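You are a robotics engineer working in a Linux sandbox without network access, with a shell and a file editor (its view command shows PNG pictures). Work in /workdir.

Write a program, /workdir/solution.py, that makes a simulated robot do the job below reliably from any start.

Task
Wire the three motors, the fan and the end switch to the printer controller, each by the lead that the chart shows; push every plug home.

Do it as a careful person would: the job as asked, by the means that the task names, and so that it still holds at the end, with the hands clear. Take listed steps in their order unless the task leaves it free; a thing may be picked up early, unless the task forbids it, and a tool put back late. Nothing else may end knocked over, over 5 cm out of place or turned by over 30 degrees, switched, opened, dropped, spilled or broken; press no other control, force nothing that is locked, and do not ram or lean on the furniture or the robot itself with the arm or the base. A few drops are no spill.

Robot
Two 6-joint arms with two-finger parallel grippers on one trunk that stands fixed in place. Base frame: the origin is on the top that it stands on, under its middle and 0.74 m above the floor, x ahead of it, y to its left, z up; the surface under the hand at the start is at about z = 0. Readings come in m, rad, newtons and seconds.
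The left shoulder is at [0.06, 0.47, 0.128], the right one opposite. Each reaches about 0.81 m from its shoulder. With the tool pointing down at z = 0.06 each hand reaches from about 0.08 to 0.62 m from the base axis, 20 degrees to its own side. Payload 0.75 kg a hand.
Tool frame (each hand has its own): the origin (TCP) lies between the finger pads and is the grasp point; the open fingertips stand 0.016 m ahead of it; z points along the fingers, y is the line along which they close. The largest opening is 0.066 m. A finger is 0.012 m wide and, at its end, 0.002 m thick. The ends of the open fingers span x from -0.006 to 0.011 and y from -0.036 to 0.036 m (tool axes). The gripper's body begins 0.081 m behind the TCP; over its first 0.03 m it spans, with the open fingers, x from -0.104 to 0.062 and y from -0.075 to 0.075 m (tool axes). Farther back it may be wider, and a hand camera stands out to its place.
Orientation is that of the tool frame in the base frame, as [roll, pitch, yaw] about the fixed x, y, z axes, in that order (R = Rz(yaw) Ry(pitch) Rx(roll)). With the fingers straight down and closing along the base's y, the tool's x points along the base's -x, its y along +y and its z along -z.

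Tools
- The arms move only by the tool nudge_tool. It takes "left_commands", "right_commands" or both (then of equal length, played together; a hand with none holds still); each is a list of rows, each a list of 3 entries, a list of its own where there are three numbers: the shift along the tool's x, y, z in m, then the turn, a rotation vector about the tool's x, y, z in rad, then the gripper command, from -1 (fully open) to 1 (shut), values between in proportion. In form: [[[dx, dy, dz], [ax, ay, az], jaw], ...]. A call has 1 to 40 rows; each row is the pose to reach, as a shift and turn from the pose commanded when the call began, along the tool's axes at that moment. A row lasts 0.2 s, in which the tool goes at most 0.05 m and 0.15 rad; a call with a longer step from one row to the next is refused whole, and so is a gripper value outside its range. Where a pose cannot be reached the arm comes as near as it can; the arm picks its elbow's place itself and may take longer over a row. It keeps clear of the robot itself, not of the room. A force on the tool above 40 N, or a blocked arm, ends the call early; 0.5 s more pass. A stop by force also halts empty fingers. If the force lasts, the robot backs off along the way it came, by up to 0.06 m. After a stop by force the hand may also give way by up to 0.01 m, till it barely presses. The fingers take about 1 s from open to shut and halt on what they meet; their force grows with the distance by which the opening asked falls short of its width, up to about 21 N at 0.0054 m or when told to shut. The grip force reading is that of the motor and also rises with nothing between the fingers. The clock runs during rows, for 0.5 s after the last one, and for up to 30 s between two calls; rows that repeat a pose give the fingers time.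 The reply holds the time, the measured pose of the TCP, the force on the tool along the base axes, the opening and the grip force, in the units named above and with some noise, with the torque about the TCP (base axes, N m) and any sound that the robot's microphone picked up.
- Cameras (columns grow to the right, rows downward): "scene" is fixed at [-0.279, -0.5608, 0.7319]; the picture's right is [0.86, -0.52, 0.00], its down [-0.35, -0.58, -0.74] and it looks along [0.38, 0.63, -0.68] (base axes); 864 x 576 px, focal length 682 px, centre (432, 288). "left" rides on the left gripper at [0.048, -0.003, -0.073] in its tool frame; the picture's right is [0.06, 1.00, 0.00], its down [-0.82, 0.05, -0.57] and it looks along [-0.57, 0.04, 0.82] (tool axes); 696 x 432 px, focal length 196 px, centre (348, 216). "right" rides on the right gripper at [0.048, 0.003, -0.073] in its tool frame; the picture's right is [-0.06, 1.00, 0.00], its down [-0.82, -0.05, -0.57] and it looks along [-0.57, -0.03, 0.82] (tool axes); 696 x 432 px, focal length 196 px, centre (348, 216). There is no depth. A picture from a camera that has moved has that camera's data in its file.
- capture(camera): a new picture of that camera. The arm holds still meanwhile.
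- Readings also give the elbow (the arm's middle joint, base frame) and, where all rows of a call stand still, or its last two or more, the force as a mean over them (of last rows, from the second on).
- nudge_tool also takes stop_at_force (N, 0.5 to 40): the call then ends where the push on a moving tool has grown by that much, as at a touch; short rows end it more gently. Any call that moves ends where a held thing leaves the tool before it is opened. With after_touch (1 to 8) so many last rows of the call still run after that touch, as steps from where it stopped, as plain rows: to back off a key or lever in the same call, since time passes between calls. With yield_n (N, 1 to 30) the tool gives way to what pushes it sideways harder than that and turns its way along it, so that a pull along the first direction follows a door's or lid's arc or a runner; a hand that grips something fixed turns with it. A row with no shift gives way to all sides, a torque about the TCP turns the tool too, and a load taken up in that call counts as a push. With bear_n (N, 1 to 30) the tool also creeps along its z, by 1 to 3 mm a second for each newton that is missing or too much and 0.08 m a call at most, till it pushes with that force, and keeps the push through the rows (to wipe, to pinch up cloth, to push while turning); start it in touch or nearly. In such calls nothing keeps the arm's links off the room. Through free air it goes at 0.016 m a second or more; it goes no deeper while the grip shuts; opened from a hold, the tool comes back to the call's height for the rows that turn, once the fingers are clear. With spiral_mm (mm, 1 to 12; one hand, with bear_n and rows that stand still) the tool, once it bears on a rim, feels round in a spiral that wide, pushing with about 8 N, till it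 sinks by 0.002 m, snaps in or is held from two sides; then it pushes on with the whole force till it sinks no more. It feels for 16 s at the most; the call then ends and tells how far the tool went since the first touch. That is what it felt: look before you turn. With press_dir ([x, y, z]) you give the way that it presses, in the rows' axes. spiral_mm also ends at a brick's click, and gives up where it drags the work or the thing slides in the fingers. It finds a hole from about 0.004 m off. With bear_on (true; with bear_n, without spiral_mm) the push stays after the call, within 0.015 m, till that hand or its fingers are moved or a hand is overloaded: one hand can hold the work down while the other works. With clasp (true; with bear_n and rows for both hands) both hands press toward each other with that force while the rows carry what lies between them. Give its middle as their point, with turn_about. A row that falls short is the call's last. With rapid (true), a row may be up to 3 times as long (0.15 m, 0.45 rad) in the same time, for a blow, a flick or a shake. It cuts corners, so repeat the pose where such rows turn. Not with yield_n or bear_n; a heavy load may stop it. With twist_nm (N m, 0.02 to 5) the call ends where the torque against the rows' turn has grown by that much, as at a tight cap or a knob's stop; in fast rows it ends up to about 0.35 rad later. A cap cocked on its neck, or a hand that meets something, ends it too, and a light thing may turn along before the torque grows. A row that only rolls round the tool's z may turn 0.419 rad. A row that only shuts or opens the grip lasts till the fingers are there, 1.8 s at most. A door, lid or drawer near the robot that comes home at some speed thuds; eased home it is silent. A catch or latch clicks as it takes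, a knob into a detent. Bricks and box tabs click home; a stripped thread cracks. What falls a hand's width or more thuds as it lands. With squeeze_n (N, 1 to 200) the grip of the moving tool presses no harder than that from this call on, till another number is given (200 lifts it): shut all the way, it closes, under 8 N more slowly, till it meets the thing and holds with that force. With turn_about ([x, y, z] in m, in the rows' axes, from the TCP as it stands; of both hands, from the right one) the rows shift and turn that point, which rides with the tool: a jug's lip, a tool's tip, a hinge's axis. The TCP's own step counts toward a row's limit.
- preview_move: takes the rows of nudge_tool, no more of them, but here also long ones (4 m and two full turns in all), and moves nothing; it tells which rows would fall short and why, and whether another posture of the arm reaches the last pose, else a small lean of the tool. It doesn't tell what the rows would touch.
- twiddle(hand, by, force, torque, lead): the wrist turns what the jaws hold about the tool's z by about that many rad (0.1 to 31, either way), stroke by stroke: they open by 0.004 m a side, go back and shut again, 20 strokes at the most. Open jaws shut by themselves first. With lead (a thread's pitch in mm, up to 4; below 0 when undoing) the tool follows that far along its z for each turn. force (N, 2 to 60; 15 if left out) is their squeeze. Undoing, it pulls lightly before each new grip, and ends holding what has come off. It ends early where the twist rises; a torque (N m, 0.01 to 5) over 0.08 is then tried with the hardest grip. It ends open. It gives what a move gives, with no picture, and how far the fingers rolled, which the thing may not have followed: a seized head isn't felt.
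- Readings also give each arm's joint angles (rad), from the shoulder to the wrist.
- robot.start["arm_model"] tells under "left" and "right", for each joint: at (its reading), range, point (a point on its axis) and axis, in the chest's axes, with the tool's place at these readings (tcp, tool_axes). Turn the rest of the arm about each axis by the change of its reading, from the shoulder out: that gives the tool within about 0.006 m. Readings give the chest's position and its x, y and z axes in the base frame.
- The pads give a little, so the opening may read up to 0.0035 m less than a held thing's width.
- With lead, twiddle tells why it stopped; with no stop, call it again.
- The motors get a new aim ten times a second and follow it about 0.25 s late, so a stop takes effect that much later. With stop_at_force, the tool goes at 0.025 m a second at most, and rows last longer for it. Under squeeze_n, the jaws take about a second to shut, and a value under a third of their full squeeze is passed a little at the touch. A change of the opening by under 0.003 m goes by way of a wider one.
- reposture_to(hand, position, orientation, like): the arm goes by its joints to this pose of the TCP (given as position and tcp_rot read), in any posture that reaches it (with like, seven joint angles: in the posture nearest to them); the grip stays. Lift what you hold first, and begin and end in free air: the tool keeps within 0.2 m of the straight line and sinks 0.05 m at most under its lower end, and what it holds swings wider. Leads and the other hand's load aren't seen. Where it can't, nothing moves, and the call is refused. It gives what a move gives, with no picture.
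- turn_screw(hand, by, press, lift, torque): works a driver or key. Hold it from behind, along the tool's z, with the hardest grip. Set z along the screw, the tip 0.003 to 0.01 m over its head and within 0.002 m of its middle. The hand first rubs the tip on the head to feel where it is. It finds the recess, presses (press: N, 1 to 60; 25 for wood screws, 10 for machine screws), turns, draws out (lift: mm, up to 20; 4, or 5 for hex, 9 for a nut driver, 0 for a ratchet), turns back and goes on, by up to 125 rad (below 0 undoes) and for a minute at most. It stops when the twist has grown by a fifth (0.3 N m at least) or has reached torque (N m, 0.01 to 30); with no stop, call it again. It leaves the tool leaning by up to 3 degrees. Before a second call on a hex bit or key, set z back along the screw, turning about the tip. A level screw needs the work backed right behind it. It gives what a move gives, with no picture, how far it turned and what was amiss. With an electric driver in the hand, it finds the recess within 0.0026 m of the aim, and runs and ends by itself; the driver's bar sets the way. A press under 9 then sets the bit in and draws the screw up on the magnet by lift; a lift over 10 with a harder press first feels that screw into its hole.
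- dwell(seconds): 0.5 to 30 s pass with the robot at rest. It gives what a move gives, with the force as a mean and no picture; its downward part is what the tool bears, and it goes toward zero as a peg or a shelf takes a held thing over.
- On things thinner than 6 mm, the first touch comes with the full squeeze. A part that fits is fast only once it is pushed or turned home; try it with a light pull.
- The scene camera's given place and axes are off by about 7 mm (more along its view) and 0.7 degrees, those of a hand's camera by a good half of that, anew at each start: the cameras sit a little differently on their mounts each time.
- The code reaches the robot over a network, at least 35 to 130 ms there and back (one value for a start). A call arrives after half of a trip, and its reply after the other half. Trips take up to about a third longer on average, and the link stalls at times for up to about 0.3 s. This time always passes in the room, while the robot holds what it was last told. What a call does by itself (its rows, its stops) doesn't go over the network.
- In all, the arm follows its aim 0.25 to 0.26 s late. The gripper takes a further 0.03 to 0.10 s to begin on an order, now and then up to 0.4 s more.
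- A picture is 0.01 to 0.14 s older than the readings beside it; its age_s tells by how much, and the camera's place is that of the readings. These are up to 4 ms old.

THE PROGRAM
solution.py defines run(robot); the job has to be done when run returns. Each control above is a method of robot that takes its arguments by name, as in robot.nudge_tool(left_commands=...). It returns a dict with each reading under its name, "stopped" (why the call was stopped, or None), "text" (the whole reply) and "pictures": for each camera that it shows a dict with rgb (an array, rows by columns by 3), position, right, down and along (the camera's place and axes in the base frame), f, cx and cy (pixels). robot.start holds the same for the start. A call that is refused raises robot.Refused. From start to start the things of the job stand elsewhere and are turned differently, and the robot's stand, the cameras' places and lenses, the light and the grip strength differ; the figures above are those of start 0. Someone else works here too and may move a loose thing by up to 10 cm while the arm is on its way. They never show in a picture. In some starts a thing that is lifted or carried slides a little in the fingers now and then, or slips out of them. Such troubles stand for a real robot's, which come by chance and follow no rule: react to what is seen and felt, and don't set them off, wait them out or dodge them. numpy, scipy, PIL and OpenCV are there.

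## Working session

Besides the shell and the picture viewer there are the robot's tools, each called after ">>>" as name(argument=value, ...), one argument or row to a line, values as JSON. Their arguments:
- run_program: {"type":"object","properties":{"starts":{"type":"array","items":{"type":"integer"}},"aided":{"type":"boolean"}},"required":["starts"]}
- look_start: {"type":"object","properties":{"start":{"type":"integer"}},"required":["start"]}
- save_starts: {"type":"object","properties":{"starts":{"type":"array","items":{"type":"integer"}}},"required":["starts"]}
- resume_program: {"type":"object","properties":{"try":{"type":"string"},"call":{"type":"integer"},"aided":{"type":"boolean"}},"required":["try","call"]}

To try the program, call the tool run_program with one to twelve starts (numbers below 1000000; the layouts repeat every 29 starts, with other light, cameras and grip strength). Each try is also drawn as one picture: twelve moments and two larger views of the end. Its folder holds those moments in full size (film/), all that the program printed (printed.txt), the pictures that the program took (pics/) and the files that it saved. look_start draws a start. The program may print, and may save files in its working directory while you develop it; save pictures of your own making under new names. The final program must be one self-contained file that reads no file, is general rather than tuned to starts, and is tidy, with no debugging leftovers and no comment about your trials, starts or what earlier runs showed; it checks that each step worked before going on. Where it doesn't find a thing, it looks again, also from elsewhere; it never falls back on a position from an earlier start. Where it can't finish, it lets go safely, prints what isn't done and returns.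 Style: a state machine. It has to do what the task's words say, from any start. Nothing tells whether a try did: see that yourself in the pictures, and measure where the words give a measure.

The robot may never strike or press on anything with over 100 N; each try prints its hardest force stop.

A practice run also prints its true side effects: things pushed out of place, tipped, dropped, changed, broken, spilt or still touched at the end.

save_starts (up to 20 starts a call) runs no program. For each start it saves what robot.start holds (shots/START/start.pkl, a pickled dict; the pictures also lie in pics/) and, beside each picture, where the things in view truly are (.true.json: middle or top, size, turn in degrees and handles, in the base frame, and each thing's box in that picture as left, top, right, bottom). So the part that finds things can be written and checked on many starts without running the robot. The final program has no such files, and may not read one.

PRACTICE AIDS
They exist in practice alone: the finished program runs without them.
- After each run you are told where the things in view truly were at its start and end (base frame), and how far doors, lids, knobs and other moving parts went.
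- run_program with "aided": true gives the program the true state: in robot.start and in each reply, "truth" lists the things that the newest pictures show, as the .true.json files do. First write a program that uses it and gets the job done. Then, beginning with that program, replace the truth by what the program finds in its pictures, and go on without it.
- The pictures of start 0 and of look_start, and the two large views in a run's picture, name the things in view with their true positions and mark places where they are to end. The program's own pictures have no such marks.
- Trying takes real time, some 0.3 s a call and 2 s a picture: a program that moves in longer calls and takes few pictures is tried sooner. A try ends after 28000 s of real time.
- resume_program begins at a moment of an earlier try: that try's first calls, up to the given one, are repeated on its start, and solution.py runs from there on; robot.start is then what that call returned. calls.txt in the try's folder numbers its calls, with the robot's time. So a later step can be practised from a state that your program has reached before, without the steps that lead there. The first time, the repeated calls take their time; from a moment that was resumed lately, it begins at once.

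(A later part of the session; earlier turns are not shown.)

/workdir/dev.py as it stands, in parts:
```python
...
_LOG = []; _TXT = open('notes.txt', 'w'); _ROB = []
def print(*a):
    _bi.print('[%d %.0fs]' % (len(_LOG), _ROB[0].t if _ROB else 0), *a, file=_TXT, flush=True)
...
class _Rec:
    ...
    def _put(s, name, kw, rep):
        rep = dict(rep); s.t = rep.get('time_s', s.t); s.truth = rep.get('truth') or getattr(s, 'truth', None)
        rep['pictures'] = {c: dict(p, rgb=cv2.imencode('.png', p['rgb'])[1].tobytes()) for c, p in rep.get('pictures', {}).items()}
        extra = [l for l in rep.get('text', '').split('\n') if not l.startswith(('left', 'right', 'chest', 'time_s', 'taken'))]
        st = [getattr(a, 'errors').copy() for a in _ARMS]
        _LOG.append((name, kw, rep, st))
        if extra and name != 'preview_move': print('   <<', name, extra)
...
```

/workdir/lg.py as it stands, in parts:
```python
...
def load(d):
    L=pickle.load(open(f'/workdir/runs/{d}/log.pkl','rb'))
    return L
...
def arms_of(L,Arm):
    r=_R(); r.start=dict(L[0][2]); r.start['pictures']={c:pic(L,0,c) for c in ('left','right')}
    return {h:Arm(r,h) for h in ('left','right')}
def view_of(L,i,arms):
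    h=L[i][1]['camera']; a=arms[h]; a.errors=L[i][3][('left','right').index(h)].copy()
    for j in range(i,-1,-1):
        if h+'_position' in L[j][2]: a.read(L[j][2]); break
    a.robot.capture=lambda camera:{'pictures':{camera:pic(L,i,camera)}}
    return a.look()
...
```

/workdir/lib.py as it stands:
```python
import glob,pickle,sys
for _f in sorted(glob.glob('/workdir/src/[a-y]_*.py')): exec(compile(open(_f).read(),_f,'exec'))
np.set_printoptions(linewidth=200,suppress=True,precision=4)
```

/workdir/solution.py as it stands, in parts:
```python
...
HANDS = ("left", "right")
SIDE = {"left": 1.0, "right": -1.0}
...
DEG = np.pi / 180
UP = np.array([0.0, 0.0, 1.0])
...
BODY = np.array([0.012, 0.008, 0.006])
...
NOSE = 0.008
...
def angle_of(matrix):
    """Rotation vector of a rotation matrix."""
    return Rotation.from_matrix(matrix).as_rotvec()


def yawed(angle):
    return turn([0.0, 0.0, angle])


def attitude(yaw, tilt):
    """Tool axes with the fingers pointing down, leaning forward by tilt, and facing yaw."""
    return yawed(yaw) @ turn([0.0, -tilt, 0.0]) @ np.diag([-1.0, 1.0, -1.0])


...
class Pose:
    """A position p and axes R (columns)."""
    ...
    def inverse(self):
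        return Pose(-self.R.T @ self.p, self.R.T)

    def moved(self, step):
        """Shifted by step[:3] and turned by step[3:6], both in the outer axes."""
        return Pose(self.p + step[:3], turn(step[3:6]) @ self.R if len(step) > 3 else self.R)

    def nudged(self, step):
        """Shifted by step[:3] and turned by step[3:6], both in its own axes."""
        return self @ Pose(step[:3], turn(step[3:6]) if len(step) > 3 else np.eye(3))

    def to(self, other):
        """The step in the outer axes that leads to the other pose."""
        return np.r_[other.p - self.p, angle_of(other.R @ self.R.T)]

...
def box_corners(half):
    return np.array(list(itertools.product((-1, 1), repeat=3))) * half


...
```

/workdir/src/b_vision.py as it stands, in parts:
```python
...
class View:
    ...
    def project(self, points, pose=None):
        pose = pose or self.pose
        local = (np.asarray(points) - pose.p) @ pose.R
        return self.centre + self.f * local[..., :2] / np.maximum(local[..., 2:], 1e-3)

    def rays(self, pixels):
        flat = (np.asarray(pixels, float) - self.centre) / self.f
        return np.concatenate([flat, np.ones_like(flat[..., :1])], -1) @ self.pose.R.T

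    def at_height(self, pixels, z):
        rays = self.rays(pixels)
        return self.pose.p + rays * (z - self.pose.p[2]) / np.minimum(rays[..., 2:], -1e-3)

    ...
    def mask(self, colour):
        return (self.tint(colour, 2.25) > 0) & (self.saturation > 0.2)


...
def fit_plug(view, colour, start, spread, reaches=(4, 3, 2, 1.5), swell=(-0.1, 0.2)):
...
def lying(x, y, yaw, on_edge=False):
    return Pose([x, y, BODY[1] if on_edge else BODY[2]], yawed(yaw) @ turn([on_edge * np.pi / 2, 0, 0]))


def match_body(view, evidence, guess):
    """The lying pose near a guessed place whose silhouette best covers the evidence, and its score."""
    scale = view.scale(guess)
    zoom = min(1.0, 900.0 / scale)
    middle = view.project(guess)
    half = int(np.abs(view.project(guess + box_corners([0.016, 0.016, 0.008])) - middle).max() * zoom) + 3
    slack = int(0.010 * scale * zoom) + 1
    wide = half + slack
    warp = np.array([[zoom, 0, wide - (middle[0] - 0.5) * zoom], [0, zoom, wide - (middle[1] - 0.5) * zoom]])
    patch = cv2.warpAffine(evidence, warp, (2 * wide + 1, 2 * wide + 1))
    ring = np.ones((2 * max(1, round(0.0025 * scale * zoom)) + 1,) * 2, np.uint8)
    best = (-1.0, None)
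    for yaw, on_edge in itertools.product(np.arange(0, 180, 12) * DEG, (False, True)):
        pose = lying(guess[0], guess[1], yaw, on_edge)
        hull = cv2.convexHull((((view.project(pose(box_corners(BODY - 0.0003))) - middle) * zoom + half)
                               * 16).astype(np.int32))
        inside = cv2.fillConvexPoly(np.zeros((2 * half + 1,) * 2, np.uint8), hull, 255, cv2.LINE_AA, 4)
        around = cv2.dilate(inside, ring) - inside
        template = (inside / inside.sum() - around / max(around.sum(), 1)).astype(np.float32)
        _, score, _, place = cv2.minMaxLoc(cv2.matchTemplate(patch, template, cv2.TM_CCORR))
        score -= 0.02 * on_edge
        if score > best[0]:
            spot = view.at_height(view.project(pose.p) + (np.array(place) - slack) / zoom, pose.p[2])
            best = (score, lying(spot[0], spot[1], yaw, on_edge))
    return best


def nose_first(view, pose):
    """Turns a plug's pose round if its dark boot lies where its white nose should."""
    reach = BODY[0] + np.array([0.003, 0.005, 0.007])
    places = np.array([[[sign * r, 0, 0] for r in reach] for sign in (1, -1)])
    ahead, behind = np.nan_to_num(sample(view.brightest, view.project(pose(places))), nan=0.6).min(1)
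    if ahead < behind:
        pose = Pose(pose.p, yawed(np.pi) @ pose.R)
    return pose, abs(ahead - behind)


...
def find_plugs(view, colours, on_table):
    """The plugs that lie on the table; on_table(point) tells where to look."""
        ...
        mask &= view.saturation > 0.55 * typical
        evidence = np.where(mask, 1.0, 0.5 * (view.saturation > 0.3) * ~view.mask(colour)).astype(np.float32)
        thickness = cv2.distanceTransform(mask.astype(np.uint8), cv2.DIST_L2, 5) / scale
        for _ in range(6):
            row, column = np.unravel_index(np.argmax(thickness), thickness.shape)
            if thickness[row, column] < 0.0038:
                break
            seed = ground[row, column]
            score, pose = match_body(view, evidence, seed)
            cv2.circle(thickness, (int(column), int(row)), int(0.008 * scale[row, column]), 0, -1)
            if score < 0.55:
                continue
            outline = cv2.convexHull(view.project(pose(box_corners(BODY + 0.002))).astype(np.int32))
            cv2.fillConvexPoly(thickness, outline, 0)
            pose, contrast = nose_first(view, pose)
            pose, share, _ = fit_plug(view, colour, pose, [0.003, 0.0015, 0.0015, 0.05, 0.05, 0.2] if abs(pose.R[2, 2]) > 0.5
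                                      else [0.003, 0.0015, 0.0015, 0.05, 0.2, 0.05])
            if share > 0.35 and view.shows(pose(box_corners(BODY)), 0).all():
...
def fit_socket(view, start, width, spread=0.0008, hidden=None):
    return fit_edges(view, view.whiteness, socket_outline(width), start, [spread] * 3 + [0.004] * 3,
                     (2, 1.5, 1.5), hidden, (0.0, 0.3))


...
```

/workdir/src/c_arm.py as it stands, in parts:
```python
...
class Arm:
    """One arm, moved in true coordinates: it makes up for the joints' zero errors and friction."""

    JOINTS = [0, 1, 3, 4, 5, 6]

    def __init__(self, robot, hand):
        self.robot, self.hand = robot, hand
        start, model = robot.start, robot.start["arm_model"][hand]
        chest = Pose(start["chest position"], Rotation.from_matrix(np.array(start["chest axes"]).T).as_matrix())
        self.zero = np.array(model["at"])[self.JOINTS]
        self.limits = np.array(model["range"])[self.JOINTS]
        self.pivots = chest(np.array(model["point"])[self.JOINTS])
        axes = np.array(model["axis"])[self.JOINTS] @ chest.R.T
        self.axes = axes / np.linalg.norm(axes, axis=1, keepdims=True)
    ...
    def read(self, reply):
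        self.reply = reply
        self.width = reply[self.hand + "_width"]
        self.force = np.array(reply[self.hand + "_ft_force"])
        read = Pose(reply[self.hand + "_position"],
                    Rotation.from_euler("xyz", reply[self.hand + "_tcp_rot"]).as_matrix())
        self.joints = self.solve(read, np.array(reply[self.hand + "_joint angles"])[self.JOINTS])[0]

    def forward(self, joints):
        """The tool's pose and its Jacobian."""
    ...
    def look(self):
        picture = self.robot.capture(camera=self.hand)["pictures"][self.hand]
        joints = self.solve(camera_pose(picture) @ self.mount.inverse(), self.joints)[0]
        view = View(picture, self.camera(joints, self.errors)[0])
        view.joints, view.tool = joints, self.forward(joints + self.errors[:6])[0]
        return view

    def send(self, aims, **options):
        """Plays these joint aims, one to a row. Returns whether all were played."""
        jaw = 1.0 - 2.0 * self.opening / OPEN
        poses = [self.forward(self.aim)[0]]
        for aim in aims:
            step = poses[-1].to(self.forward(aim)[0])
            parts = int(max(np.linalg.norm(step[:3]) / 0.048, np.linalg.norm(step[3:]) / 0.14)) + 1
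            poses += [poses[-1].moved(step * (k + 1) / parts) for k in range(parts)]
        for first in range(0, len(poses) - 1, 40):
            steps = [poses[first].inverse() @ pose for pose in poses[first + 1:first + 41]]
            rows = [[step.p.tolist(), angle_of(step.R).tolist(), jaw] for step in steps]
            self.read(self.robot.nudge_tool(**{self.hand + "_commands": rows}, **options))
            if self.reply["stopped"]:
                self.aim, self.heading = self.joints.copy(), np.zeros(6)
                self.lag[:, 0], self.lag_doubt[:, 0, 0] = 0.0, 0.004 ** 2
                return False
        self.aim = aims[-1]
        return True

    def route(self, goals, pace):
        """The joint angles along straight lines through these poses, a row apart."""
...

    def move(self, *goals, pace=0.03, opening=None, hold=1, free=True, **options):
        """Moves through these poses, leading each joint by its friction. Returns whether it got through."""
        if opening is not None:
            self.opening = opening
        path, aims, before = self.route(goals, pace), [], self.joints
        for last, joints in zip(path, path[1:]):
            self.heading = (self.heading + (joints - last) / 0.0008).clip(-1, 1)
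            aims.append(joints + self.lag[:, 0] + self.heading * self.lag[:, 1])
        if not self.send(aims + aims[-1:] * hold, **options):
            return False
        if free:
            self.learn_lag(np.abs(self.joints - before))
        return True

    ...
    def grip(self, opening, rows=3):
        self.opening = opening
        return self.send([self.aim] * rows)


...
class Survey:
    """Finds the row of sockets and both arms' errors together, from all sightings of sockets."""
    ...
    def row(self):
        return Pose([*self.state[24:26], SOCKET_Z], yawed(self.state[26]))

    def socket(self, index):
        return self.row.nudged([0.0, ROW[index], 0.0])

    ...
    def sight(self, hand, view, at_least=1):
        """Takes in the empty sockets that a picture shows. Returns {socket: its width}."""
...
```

View /workdir/v/a.png

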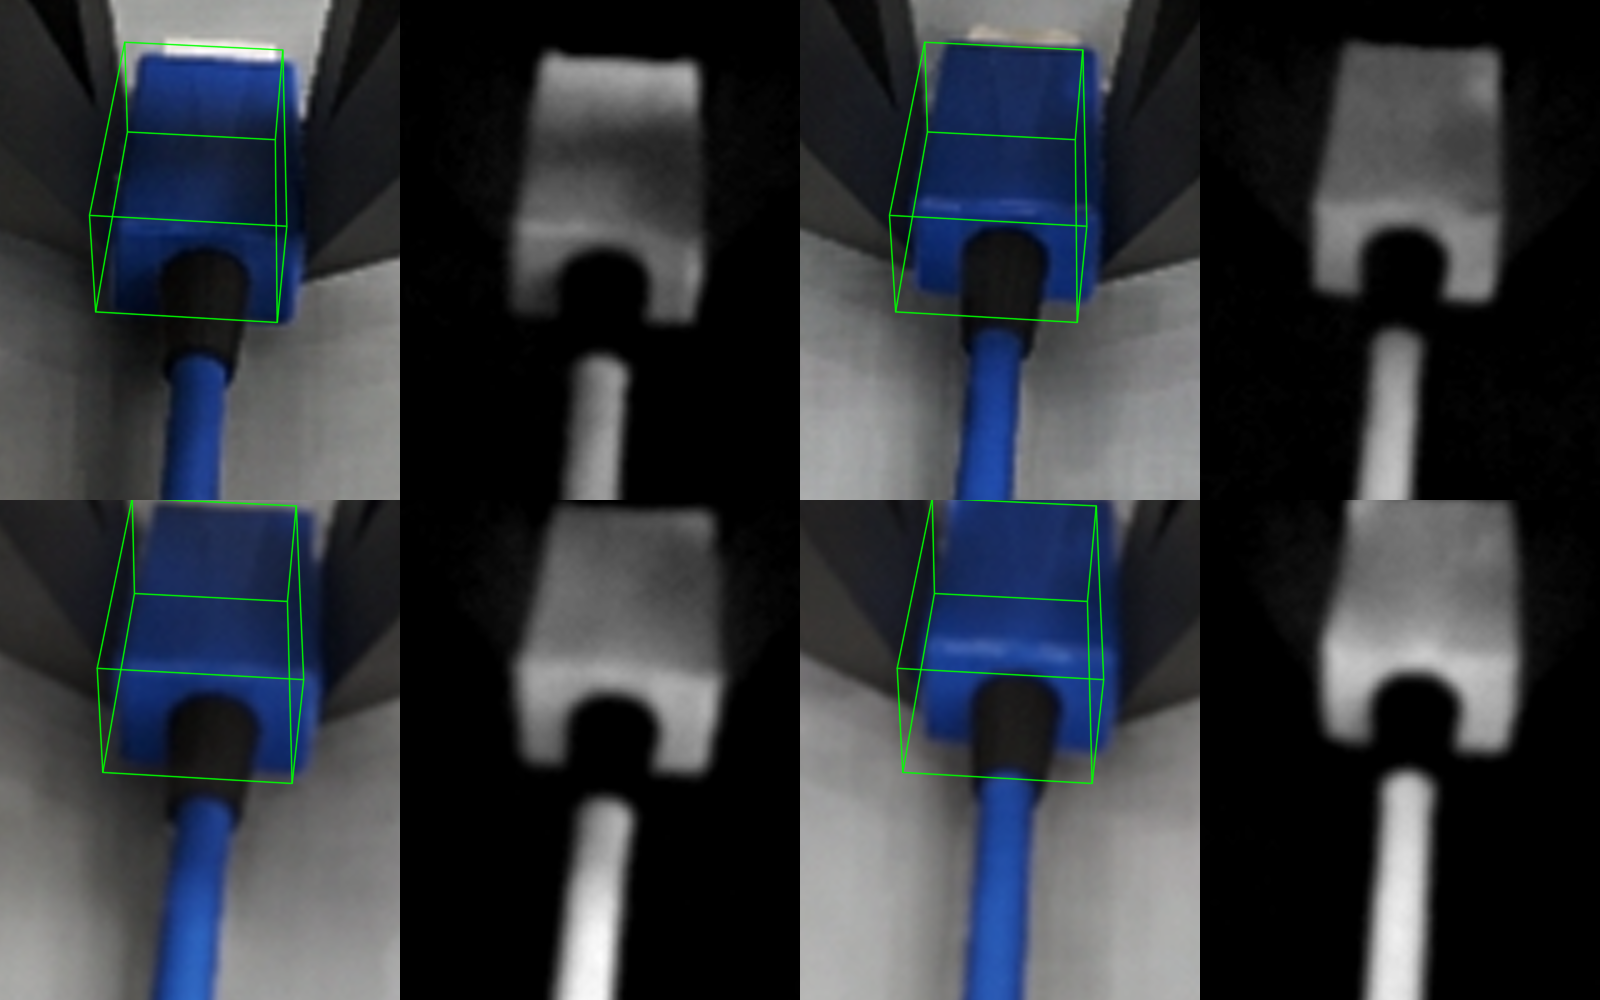

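```bash
cd /workdir; python3 - <<'E'
import re
s=open('src/b_vision.py').read()
old=s[s.index('def match_body'):s.index('def nose_first')]
new='''def match_body(view, evidence, poses, slack):
    """Slides the silhouettes of these poses over the evidence, by up to slack.

    Returns for each pose its best score and the pixel at which its middle then lies."""
    middle, scale = view.project(poses[0].p), view.scale(poses[0].p)
    zoom = min(1.0, 1100.0 / scale)
    half = int(np.abs(view.project(poses[0].p + box_corners([0.016, 0.016, 0.012])) - middle).max() * zoom) + 3
    slack = int(slack * scale * zoom) + 1
    wide = half + slack
    warp = np.array([[zoom, 0, wide - (middle[0] - 0.5) * zoom], [0, zoom, wide - (middle[1] - 0.5) * zoom]])
    patch = cv2.warpAffine(evidence, warp, (2 * wide + 1, 2 * wide + 1))
    ring = np.ones((2 * max(1, round(0.0025 * scale * zoom)) + 1,) * 2, np.uint8)
    scores, pixels = [], []
    for pose in poses:
        corners = (view.project(pose(box_corners(BODY - 0.0003))) - view.project(pose.p)) * zoom + half
        inside = cv2.fillConvexPoly(np.zeros((2 * half + 1,) * 2, np.uint8),
                                    cv2.convexHull((corners * 16).astype(np.int32)), 255, cv2.LINE_AA, 4)
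        around = cv2.dilate(inside, ring) - inside
        template = (inside / inside.sum() - around / max(around.sum(), 1)).astype(np.float32)
        _, score, _, place = cv2.minMaxLoc(cv2.matchTemplate(patch, template, cv2.TM_CCORR))
        scores.append(score)
        pixels.append(middle + (np.array(place) - slack) / zoom)
    return np.array(scores), np.array(pixels)


def find_held(view, colour, expected, spread, swell):
    """The plug between the fingers, or None. It may have slid along them and tipped."""
    evidence = (view.mask(colour) & (view.brightest > 0.06)).astype(np.float32)
    pitches = np.arange(-48, 49, 8) * DEG
    scores, pixels = match_body(view, evidence, [expected.nudged([0, 0, 0, 0, pitch, 0]) for pitch in pitches], 0.012)
    best = np.argmax(scores - 0.1 * np.abs(pitches))
    if scores[best] < 0.45:
        return None
    start = expected.nudged([0, 0, 0, 0, pitches[best], 0])
    start.p = view.pose.p + view.rays(pixels[best]) * view.f / view.scale(expected.p)
    free = fit_plug(view, colour, start, [0.003, 0.002, 0.003, 0.02, 0.2, 0.04], swell=swell)
    change = expected.inverse() @ free.pose
    if np.linalg.norm(change.p[::2]) < 0.003 and abs(angle_of(change.R)[1]) < 0.1:
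        start = expected.nudged([0.0, change.p[1], 0.0])
        bound = fit_plug(view, colour, start, spread, swell=swell)
        if bound.share > free.share - 0.05:
            free = bound
    return free if free.share > 0.5 else None


'''
s=s.replace(old,new)
s=s.replace('''            score, pose = match_body(view, evidence, seed)
''','''            poses = [lying(seed[0], seed[1], yaw * DEG, on_edge) for on_edge in (0, 1) for yaw in range(0, 180, 12)]
            scores, pixels = match_body(view, evidence, poses, 0.010)
            best = np.argmax(scores - 0.02 * (np.arange(len(poses)) >= len(poses) / 2))
            score, pose = scores[best], poses[best]
            pose.p = view.at_height(pixels[best], pose.p[2])
''')
open('src/b_vision.py','w').write(s)
s=open('src/c_arm.py').read()
s=s.replace('''            if self.reply["stopped"]:
''','''            if self.reply["stopped"] or "out of reach" in self.reply["text"]:
''')
s=s.replace('''    def move(self, *goals, pace=0.03, opening=None, hold=1, free=True, **options):
''','''    def can_pass(self, *goals):
        """Whether the arm gets through these poses without meeting the robot itself."""
        try:
            path = self.route(goals, 0.04)
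        except Unreachable:
            return False
        here = self.forward(self.aim)[0].inverse()
        steps = [here @ self.forward(joints)[0] for joints in path[:0:-1][::len(path) // 12 + 1][::-1]]
        rows = [[step.p.tolist(), angle_of(step.R).tolist(), 0.0] for step in steps]
        return "short" not in self.robot.preview_move(**{self.hand + "_commands": rows})["text"]

    def give(self, push, point):
        """How far the joints' aims must lead for the tool to push with this force at a point."""
        pose, slope = self.forward(self.joints + self.errors[:6])
        return slope.T @ np.r_[push, np.cross(point - pose.p, push)] / self.STIFFNESS

    def move(self, *goals, pace=0.03, opening=None, hold=1, free=True, lead=None, wiggle=0, **options):
''')
s=s.replace('''    JOINTS = [0, 1, 3, 4, 5, 6]
''','''    JOINTS = [0, 1, 3, 4, 5, 6]
    STIFFNESS = np.array([62.0, 300.0, 280.0, 100.0, 250.0, 10.0])
''')
s=s.replace('''        if not self.send(aims + aims[-1:] * hold, **options):
''','''        if lead is not None:
            aims += [aims[-1] + step for step in lead]
        if wiggle:
            aims.insert(-1, aims[-1] + np.eye(6)[5] * wiggle)
        if not self.send(aims + aims[-1:] * hold, **options):
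''')
open('src/c_arm.py','w').write(s)
E
cat > exp3.py <<'E'
import pickle
def calibrate(arms,survey):
    for h in HANDS: arms[h].move(Pose([.22,SIDE[h]*.36,.2],attitude(0,0)))
    for h in HANDS:
        a=arms[h]; s=SIDE[h]
        for k,(x,y,z,yaw,t) in enumerate(((.22,.13,.12,-12,45),(.25,0,.09,40,45),(.24,-.01,.15,20,30),(.16,.1,.08,-40,0),(.22,.22,.08,10,20))):
            a.move(Pose([x,s*y,z],attitude(s*yaw*DEG,t*DEG))); v=a.look()
            f=survey.sight(h,v,6 if not survey.sightings else 2)
        a.move(Pose([.22,s*.36,.2],attitude(0,0)))
def run(robot):
    arms={h:Arm(robot,h) for h in HANDS}; survey=Survey(arms); calibrate(arms,survey); rng=np.random.default_rng(0); DATA=[]
    for h,col,n,si in (('left','blue',1,4),('right','yellow',0,8)):
        a=arms[h]
        T=[t for t in _LOG[0][2]['truth'] if t['name']==col+' plug']
        t=T[n%len(T)]; P=lying(*t['centre'][:2],(t['yaw']+90)*DEG)
        def grasp(P,tilt): 
            R=attitude(P.yaw,tilt*DEG); return Pose([*P.p[:2],0.0175+.0025*tilt/20],R).moved(-(.005*tilt/20-.002)*yawed(P.yaw)[:,0])
        for tilt in (20,10,0,-10):
            G=grasp(P,tilt)
            if a.can_pass(Pose([*a.pose.p[:2],.1],a.pose.R),G.moved(UP*.08),G.moved(-UP*.004)): break
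        a.move(Pose([*a.pose.p[:2],.1],a.pose.R),G.moved(UP*.08),G.moved(UP*.045),opening=.03)
        v=a.look(); pl=find_plugs(v,[col],lambda g:g[...,0]<.33-.05*(np.abs(g[...,1]-survey.row.p[1]+.04)<.36))
        p=min(pl,key=lambda p:np.linalg.norm(p.pose.p-P.p)); print('plug',tilt,p.pose.p,p.pose.yaw/DEG,p.score)
        G=grasp(p.pose,tilt)
        for dz in (.016,.004,0):
            a.move(G.moved(UP*dz),pace=.015); print(' err',a.pose.to(G.moved(UP*dz))*1e3,a.force)
        a.grip(0,2); v=a.look(); print('width',a.width,a.force)
        st=lying(*(v.tool@(G.inverse()@p.pose)).p[:2],p.pose.yaw); st.p+=v.tool.R[:,1]*0
        f=find_held(v,col,lying(*p.pose.p[:2],p.pose.yaw),[.003,.003,.0002,.02,.005,.1],(-.2,.4)); held=v.tool.inverse()@f.pose; sw=f.swell
        print('held',held.p*1e3,angle_of(attitude(0,tilt*DEG)@held.R)/DEG,f.share,f.swell)
        S=survey.socket(si)
        def at(depth,y=0,z=0): return S.nudged([-BODY[0]-NOSE+depth,y,z])@held.inverse()
        def place(): return S.inverse()((a.pose@held)([BODY[0]+NOSE,0,0]))
        a.move(a.pose.moved(UP*.055),at(-.05).moved(UP*.035),at(-.04),at(-.024)); a.move(at(-.018)); print(' at',place()*1e3)
        v=a.look(); f=find_held(v,col,v.tool@held,[.0006,.0005,.0006,.01,.03,.02],(sw,.03)); held=v.tool.inverse()@f.pose
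        print('held',held.p*1e3,angle_of(attitude(0,tilt*DEG)@held.R)/DEG,f.share,f.swell)
        f=fit_socket(v,S,.0135 if col=='blue' else .0085,.0005); print('socket',S.to(f.pose)*1e3,f.share,f.swell); S=f.pose
        push=lambda F:a.give(S.R[:,0]*F,S.p)
        for trial in range(40):
            off=rng.uniform(-.0013,.0013,2)*(trial<18); w=.04*(trial%2); rec=[off*1e3]
            a.move(at(-.008,*off),free=False); a.move(at(-.004,*off),wiggle=w); rec.append(place()*1e3)
            a.move(at(-.001,*off),wiggle=w); rec.append(place()*1e3)
            a.move(at(.0025,*off),free=False,wiggle=w); rec.append(place()*1e3)
            d=place(); a.move(at(max(d[0],.0025),d[1],d[2]),free=False,lead=[push(3)]); rec.append(place()*1e3)
            print('T',trial,*[r.round(1) for r in rec],a.force); DATA.append((h,trial,rec))
            if trial>=18 and place()[0]>.0024: break
        v=a.look(); f=find_held(v,col,v.tool@held,[.0006,.0005,.0006,.01,.03,.02],(sw,.03)); h2=v.tool.inverse()@f.pose
        print('held',h2.p*1e3,angle_of(attitude(0,tilt*DEG)@h2.R)/DEG,f.share,f.swell)
        for F in (4,7,10,13,16,19,22,25):
            d=place(); a.move(at(d[0]+.001,d[1]*.7,d[2]*.7),free=False,lead=[push(F)]); print(' push',F,place()*1e3,a.force)
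            if 'snap' in a.reply['text']: break
        v=a.look(); print([(t['centre'],t['yaw']+90,t['tilt']) for t in robot.truth if t['name']==col+' plug'],S.p)
        a.heading[:]=0; a.move(a.pose,free=False); print(' relaxed',place()*1e3,a.force); a.grip(.028); a.move(a.pose.moved([-.01,0,.02]),a.pose.moved([-.01,0,.06])); a.look();print([(t['centre'],t['yaw']+90,t['tilt']) for t in robot.truth if t['name']==col+' plug'],S.p)
        a.move(Pose([.22,SIDE[h]*.36,.2],attitude(0,0)))
        pickle.dump(DATA,open('data.pkl','wb'))
E
sed -i "s/'taken'))\]/'taken','stops so far'))]+[l for l in rep.get('text','').split('\\\\n') if 'out of reach' in l]/" dev.py; grep -n "extra =" dev.py
cat src/[a-c]_*.py exp3.py dev.py > solution.py
python3 - <<'E'
from lib import *; from lg import *
import time
for d,idx in (('006_start1',(31,58)),('006_start9',(31,58))):
    L=load(d); A=arms_of(L,Arm)
    for i in idx:
        v=view_of(L,i,A); P=v.tool@Pose([0.001,0.003,.0135],attitude(0,20*DEG).T); P=lying(*P.p[:2],P.yaw); t=time.time()
        f=find_held(v,'blue',P,[.003,.003,.0002,.02,.005,.1],(-.2,.4)); held=v.tool.inverse()@f.pose
        print(held.p*1e3,angle_of(attitude(0,20*DEG)@held.R)/DEG,f.share,f.swell,time.time()-t)
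        v=view_of(L,i+2,A); f=find_held(v,'blue',v.tool@held,[.0006,.0005,.0006,.01,.03,.02],(f.swell,.03));held=v.tool.inverse()@f.pose
        print('  ',held.p*1e3,angle_of(attitude(0,20*DEG)@held.R)/DEG,f.share,f.swell)
E
```

```text
15:        extra = [l for l in rep.get('text', '').split('\n') if not l.startswith(('left', 'right', 'chest', 'time_s', 'taken','stops so far'))]+[l for l in rep.get('text','').split('\n') if 'out of reach' in l]
[ 0.7274 -1.6449 13.6693] [0.7692 0.3596 0.2427] 0.9522783789563602 -0.09195959086639693 0.08452892303466797
   [ 0.8392 -1.6061 13.4447] [ 1.0004  1.4766 -0.2797] 0.9999999620306078 -0.08851407664277502
[-1.2473 -1.6472 14.1379] [ 0.2011  0.7114 -0.8053] 0.999999961748453 -0.21658464136706687 0.08087563514709473
   [-1.3045 -1.6784 14.0635] [ 0.2059  1.4463 -0.7388] 0.9999999619708563 -0.21580597250622294
[ 0.3069 -1.7633 12.8181] [ 0.3869  0.357  -1.7393] 0.9999999628715387 -0.21775403242273905 0.08349609375
   [ 0.0099 -1.6873 12.919 ] [ 0.5415  1.789  -1.4563] 0.9717229907097495 -0.21986333396083024
[-1.6022 -1.6705 12.9985] [ 0.526   0.1313 -0.9307] 0.9999999628229822 -0.3260258446423264 0.09666252136230469
   [-1.6434 -1.636  12.7432] [ 0.4645 -0.6835 -0.0506] 0.9999999626255766 -0.32364776413055313
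```

>>> run_program(
  starts=[0,1,6,9],
  aided=true,
)

```text
start 0: the program ran to its end; ended at 534 s after 469 calls; force stops 0; side effects: none; picture: runs/009_start0/film.png
truly, at the start (base frame, m): red lead middle [0.066, -0.079, 0.003]; red plug middle [0.176, -0.022, 0.006], turned -81.0 degrees; red plug middle [0.188, -0.101, 0.006], turned -81.0 degrees; blue lead middle [0.076, 0.287, 0.003]; blue plug middle [0.177, 0.358, 0.006], turned -73.0 degrees; blue plug middle [0.201, 0.281, 0.006], turned -74.0 degrees; green lead middle [0.081, 0.214, 0.003]; green plug middle [0.195, 0.218, 0.006], turned -110.0 degrees; green plug middle [0.194, 0.152, 0.006], turned -104.0 degrees; yellow lead middle [0.011, -0.24, 0.003]; yellow plug middle [0.135, -0.242, 0.006], turned -110.0 degrees; yellow plug middle [0.107, -0.317, 0.006], turned -110.0 degrees; purple lead middle [0.116, -0.01, 0.003]; purple plug middle [0.208, 0.069, 0.006], turned -69.0 degrees; purple plug middle [0.236, -0.006, 0.006], turned -69.0 degrees; wiring chart middle [0.508, -0.033, 0.133], turned -96.0 degrees
truly, at the end (base frame, m): red lead middle [0.066, -0.079, 0.003]; red plug middle [0.176, -0.022, 0.006], turned -81.0 degrees; red plug middle [0.188, -0.101, 0.006], turned -81.0 degrees; blue lead middle [0.138, 0.108, 0.011]; blue plug middle [0.158, 0.29, 0.006], turned -21.0 degrees; blue plug middle [0.276, 0.0, 0.03], turned -90.0 degrees; green lead middle [0.127, 0.052, 0.006]; green plug middle [0.219, 0.117, 0.009], turned -25.0 degrees; green plug middle [0.213, 0.088, 0.006], turned -60.0 degrees; yellow lead middle [0.126, -0.23, 0.008]; yellow plug middle [0.276, -0.265, 0.03], turned -91.0 degrees; yellow plug middle [0.116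, -0.349, 0.006], turned -150.0 degrees; purple lead middle [0.119, -0.019, 0.003]; purple plug middle [0.211, 0.068, 0.006], turned -59.0 degrees; purple plug middle [0.236, -0.006, 0.006], turned -69.0 degrees; wiring chart middle [0.508, -0.033, 0.133], turned -96.0 degrees

start 1: the program ran to its end; ended at 403 s after 359 calls; force stops 0; side effects: none; picture: runs/009_start1/film.png
truly, at the start (base frame, m): red lead middle [0.051, -0.06, 0.003]; red plug middle [0.173, -0.082, 0.006], turned -119.0 degrees; red plug middle [0.135, -0.152, 0.006], turned -119.0 degrees; blue lead middle [0.127, 0.376, 0.003]; blue plug middle [0.249, 0.357, 0.006], turned -118.0 degrees; blue plug middle [0.212, 0.286, 0.006], turned -118.0 degrees; green lead middle [0.059, 0.198, 0.004]; green plug middle [0.154, 0.277, 0.006], turned -70.0 degrees; green plug middle [0.18, 0.211, 0.006], turned -64.0 degrees; yellow lead middle [0.064, -0.238, 0.003]; yellow plug middle [0.182, -0.203, 0.006], turned -92.0 degrees; yellow plug middle [0.179, -0.283, 0.006], turned -92.0 degrees; purple lead middle [0.082, 0.14, 0.003]; purple plug middle [0.204, 0.119, 0.006], turned -114.0 degrees; purple plug middle [0.166, 0.049, 0.006], turned -118.0 degrees; wiring chart middle [0.512, 0.097, 0.133], turned -92.0 degrees
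truly, at the end (base frame, m): red lead middle [0.051, -0.06, 0.003]; red plug middle [0.173, -0.082, 0.006], turned -119.0 degrees; red plug middle [0.135, -0.152, 0.006], turned -119.0 degrees; blue lead middle [0.171, 0.18, 0.012]; blue plug middle [0.246, 0.348, 0.006], turned -42.0 degrees; blue plug middle [0.277, 0.05, 0.03], turned -90.0 degrees; green lead middle [0.064, 0.192, 0.004]; green plug middle [0.17, 0.247, 0.006], turned -79.0 degrees; green plug middle [0.18, 0.211, 0.006], turned -64.0 degrees; yellow lead middle [0.128, -0.205, 0.009]; yellow plug middle [0.276, -0.215, 0.031], turned -90.0 degrees; yellow plug middle [0.182, -0.286, 0.006], turned -107.0 degrees; purple lead middle [0.082, 0.14, 0.003]; purple plug middle [0.204, 0.119, 0.006], turned -114.0 degrees; purple plug middle [0.166, 0.049, 0.006], turned -118.0 degrees; wiring chart middle [0.512, 0.097, 0.133], turned -92.0 degrees

start 6: the program ran to its end; ended at 519 s after 469 calls; force stops 0; side effects: none; picture: runs/009_start6/film.png
truly, at the start (base frame, m): red lead middle [0.047, -0.208, 0.003]; red plug middle [0.139, -0.124, 0.006], turned -69.0 degrees; red plug middle [0.17, -0.198, 0.006], turned -68.0 degrees; blue lead middle [0.062, 0.266, 0.003]; blue plug middle [0.132, 0.368, 0.006], turned -53.0 degrees; blue plug middle [0.18, 0.304, 0.006], turned -53.0 degrees; green lead middle [0.065, 0.1, 0.003]; green plug middle [0.158, 0.181, 0.006], turned -67.0 degrees; green plug middle [0.189, 0.107, 0.006], turned -69.0 degrees; yellow lead middle [-0.024, -0.235, 0.002]; yellow plug middle [0.09, -0.182, 0.006], turned -81.0 degrees; yellow plug middle [0.096, -0.265, 0.006], turned -84.0 degrees; purple lead middle [0.076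, -0.003, 0.004]; purple plug middle [0.2, 0.003, 0.006], turned -105.0 degrees; purple plug middle [0.178, -0.073, 0.006], turned -104.0 degrees; wiring chart middle [0.517, -0.089, 0.133], turned -87.0 degrees
truly, at the end (base frame, m): red lead middle [0.051, -0.213, 0.003]; red plug middle [0.139, -0.124, 0.006], turned -69.0 degrees; red plug middle [0.172, -0.197, 0.006], turned -62.0 degrees; blue lead middle [0.137, 0.112, 0.01]; blue plug middle [0.134, 0.306, 0.006], turned -7.0 degrees; blue plug middle [0.277, 0.0, 0.03], turned -90.0 degrees; green lead middle [0.065, 0.1, 0.003]; green plug middle [0.158, 0.181, 0.006], turned -67.0 degrees; green plug middle [0.189, 0.107, 0.006], turned -69.0 degrees; yellow lead middle [0.127, -0.246, 0.009]; yellow plug middle [0.276, -0.265, 0.029], turned -90.0 degrees; yellow plug middle [0.168, -0.339, 0.006], turned -119.0 degrees; purple lead middle [0.076, -0.003, 0.004]; purple plug middle [0.2, 0.003, 0.006], turned -105.0 degrees; purple plug middle [0.178, -0.073, 0.006], turned -104.0 degrees; wiring chart middle [0.517, -0.089, 0.133], turned -87.0 degrees

start 9: the program ran to its end; ended at 471 s after 389 calls; force stops 0; side effects: none; picture: runs/009_start9/film.png
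truly, at the start (base frame, m): red lead middle [0.022, -0.015, 0.003]; red plug middle [0.143, 0.013, 0.006], turned -97.0 degrees; red plug middle [0.133, -0.076, 0.006], turned -100.0 degrees; blue lead middle [0.125, 0.273, 0.003]; blue plug middle [0.238, 0.324, 0.006], turned -85.0 degrees; blue plug middle [0.246, 0.244, 0.006], turned -85.0 degrees; green lead middle [0.101, 0.1, 0.003]; green plug middle [0.191, 0.185, 0.006], turned -65.0 degrees; green plug middle [0.224, 0.112, 0.006], turned -65.0 degrees; yellow lead middle [0.01, -0.313, 0.003]; yellow plug middle [0.121, -0.257, 0.006], turned -82.0 degrees; yellow plug middle [0.132, -0.336, 0.006], turned -82.0 degrees; purple lead middle [0.136, -0.083, 0.003]; purple plug middle [0.249, -0.03, 0.006], turned -84.0 degrees; purple plug middle [0.257, -0.11, 0.006], turned -85.0 degrees; wiring chart middle [0.52, -0.025, 0.133], turned -87.0 degrees
truly, at the end (base frame, m): red lead middle [0.022, -0.015, 0.003]; red plug middle [0.143, 0.013, 0.006], turned -97.0 degrees; red plug middle [0.133, -0.076, 0.006], turned -100.0 degrees; blue lead middle [0.166, 0.12, 0.009]; blue plug middle [0.23, 0.295, 0.006], turned -30.0 degrees; blue plug middle [0.276, 0.0, 0.029], turned -90.0 degrees; green lead middle [0.101, 0.1, 0.003]; green plug middle [0.191, 0.185, 0.006], turned -65.0 degrees; green plug middle [0.224, 0.112, 0.006], turned -65.0 degrees; yellow lead middle [0.126, -0.249, 0.009]; yellow plug middle [0.277, -0.265, 0.03], turned -90.0 degrees; yellow plug middle [0.151, -0.363, 0.006], turned -134.0 degrees; purple lead middle [0.136, -0.083, 0.003]; purple plug middle [0.249, -0.03, 0.006], turned -84.0 degrees; purple plug middle [0.257, -0.11, 0.006], turned -85.0 degrees
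```

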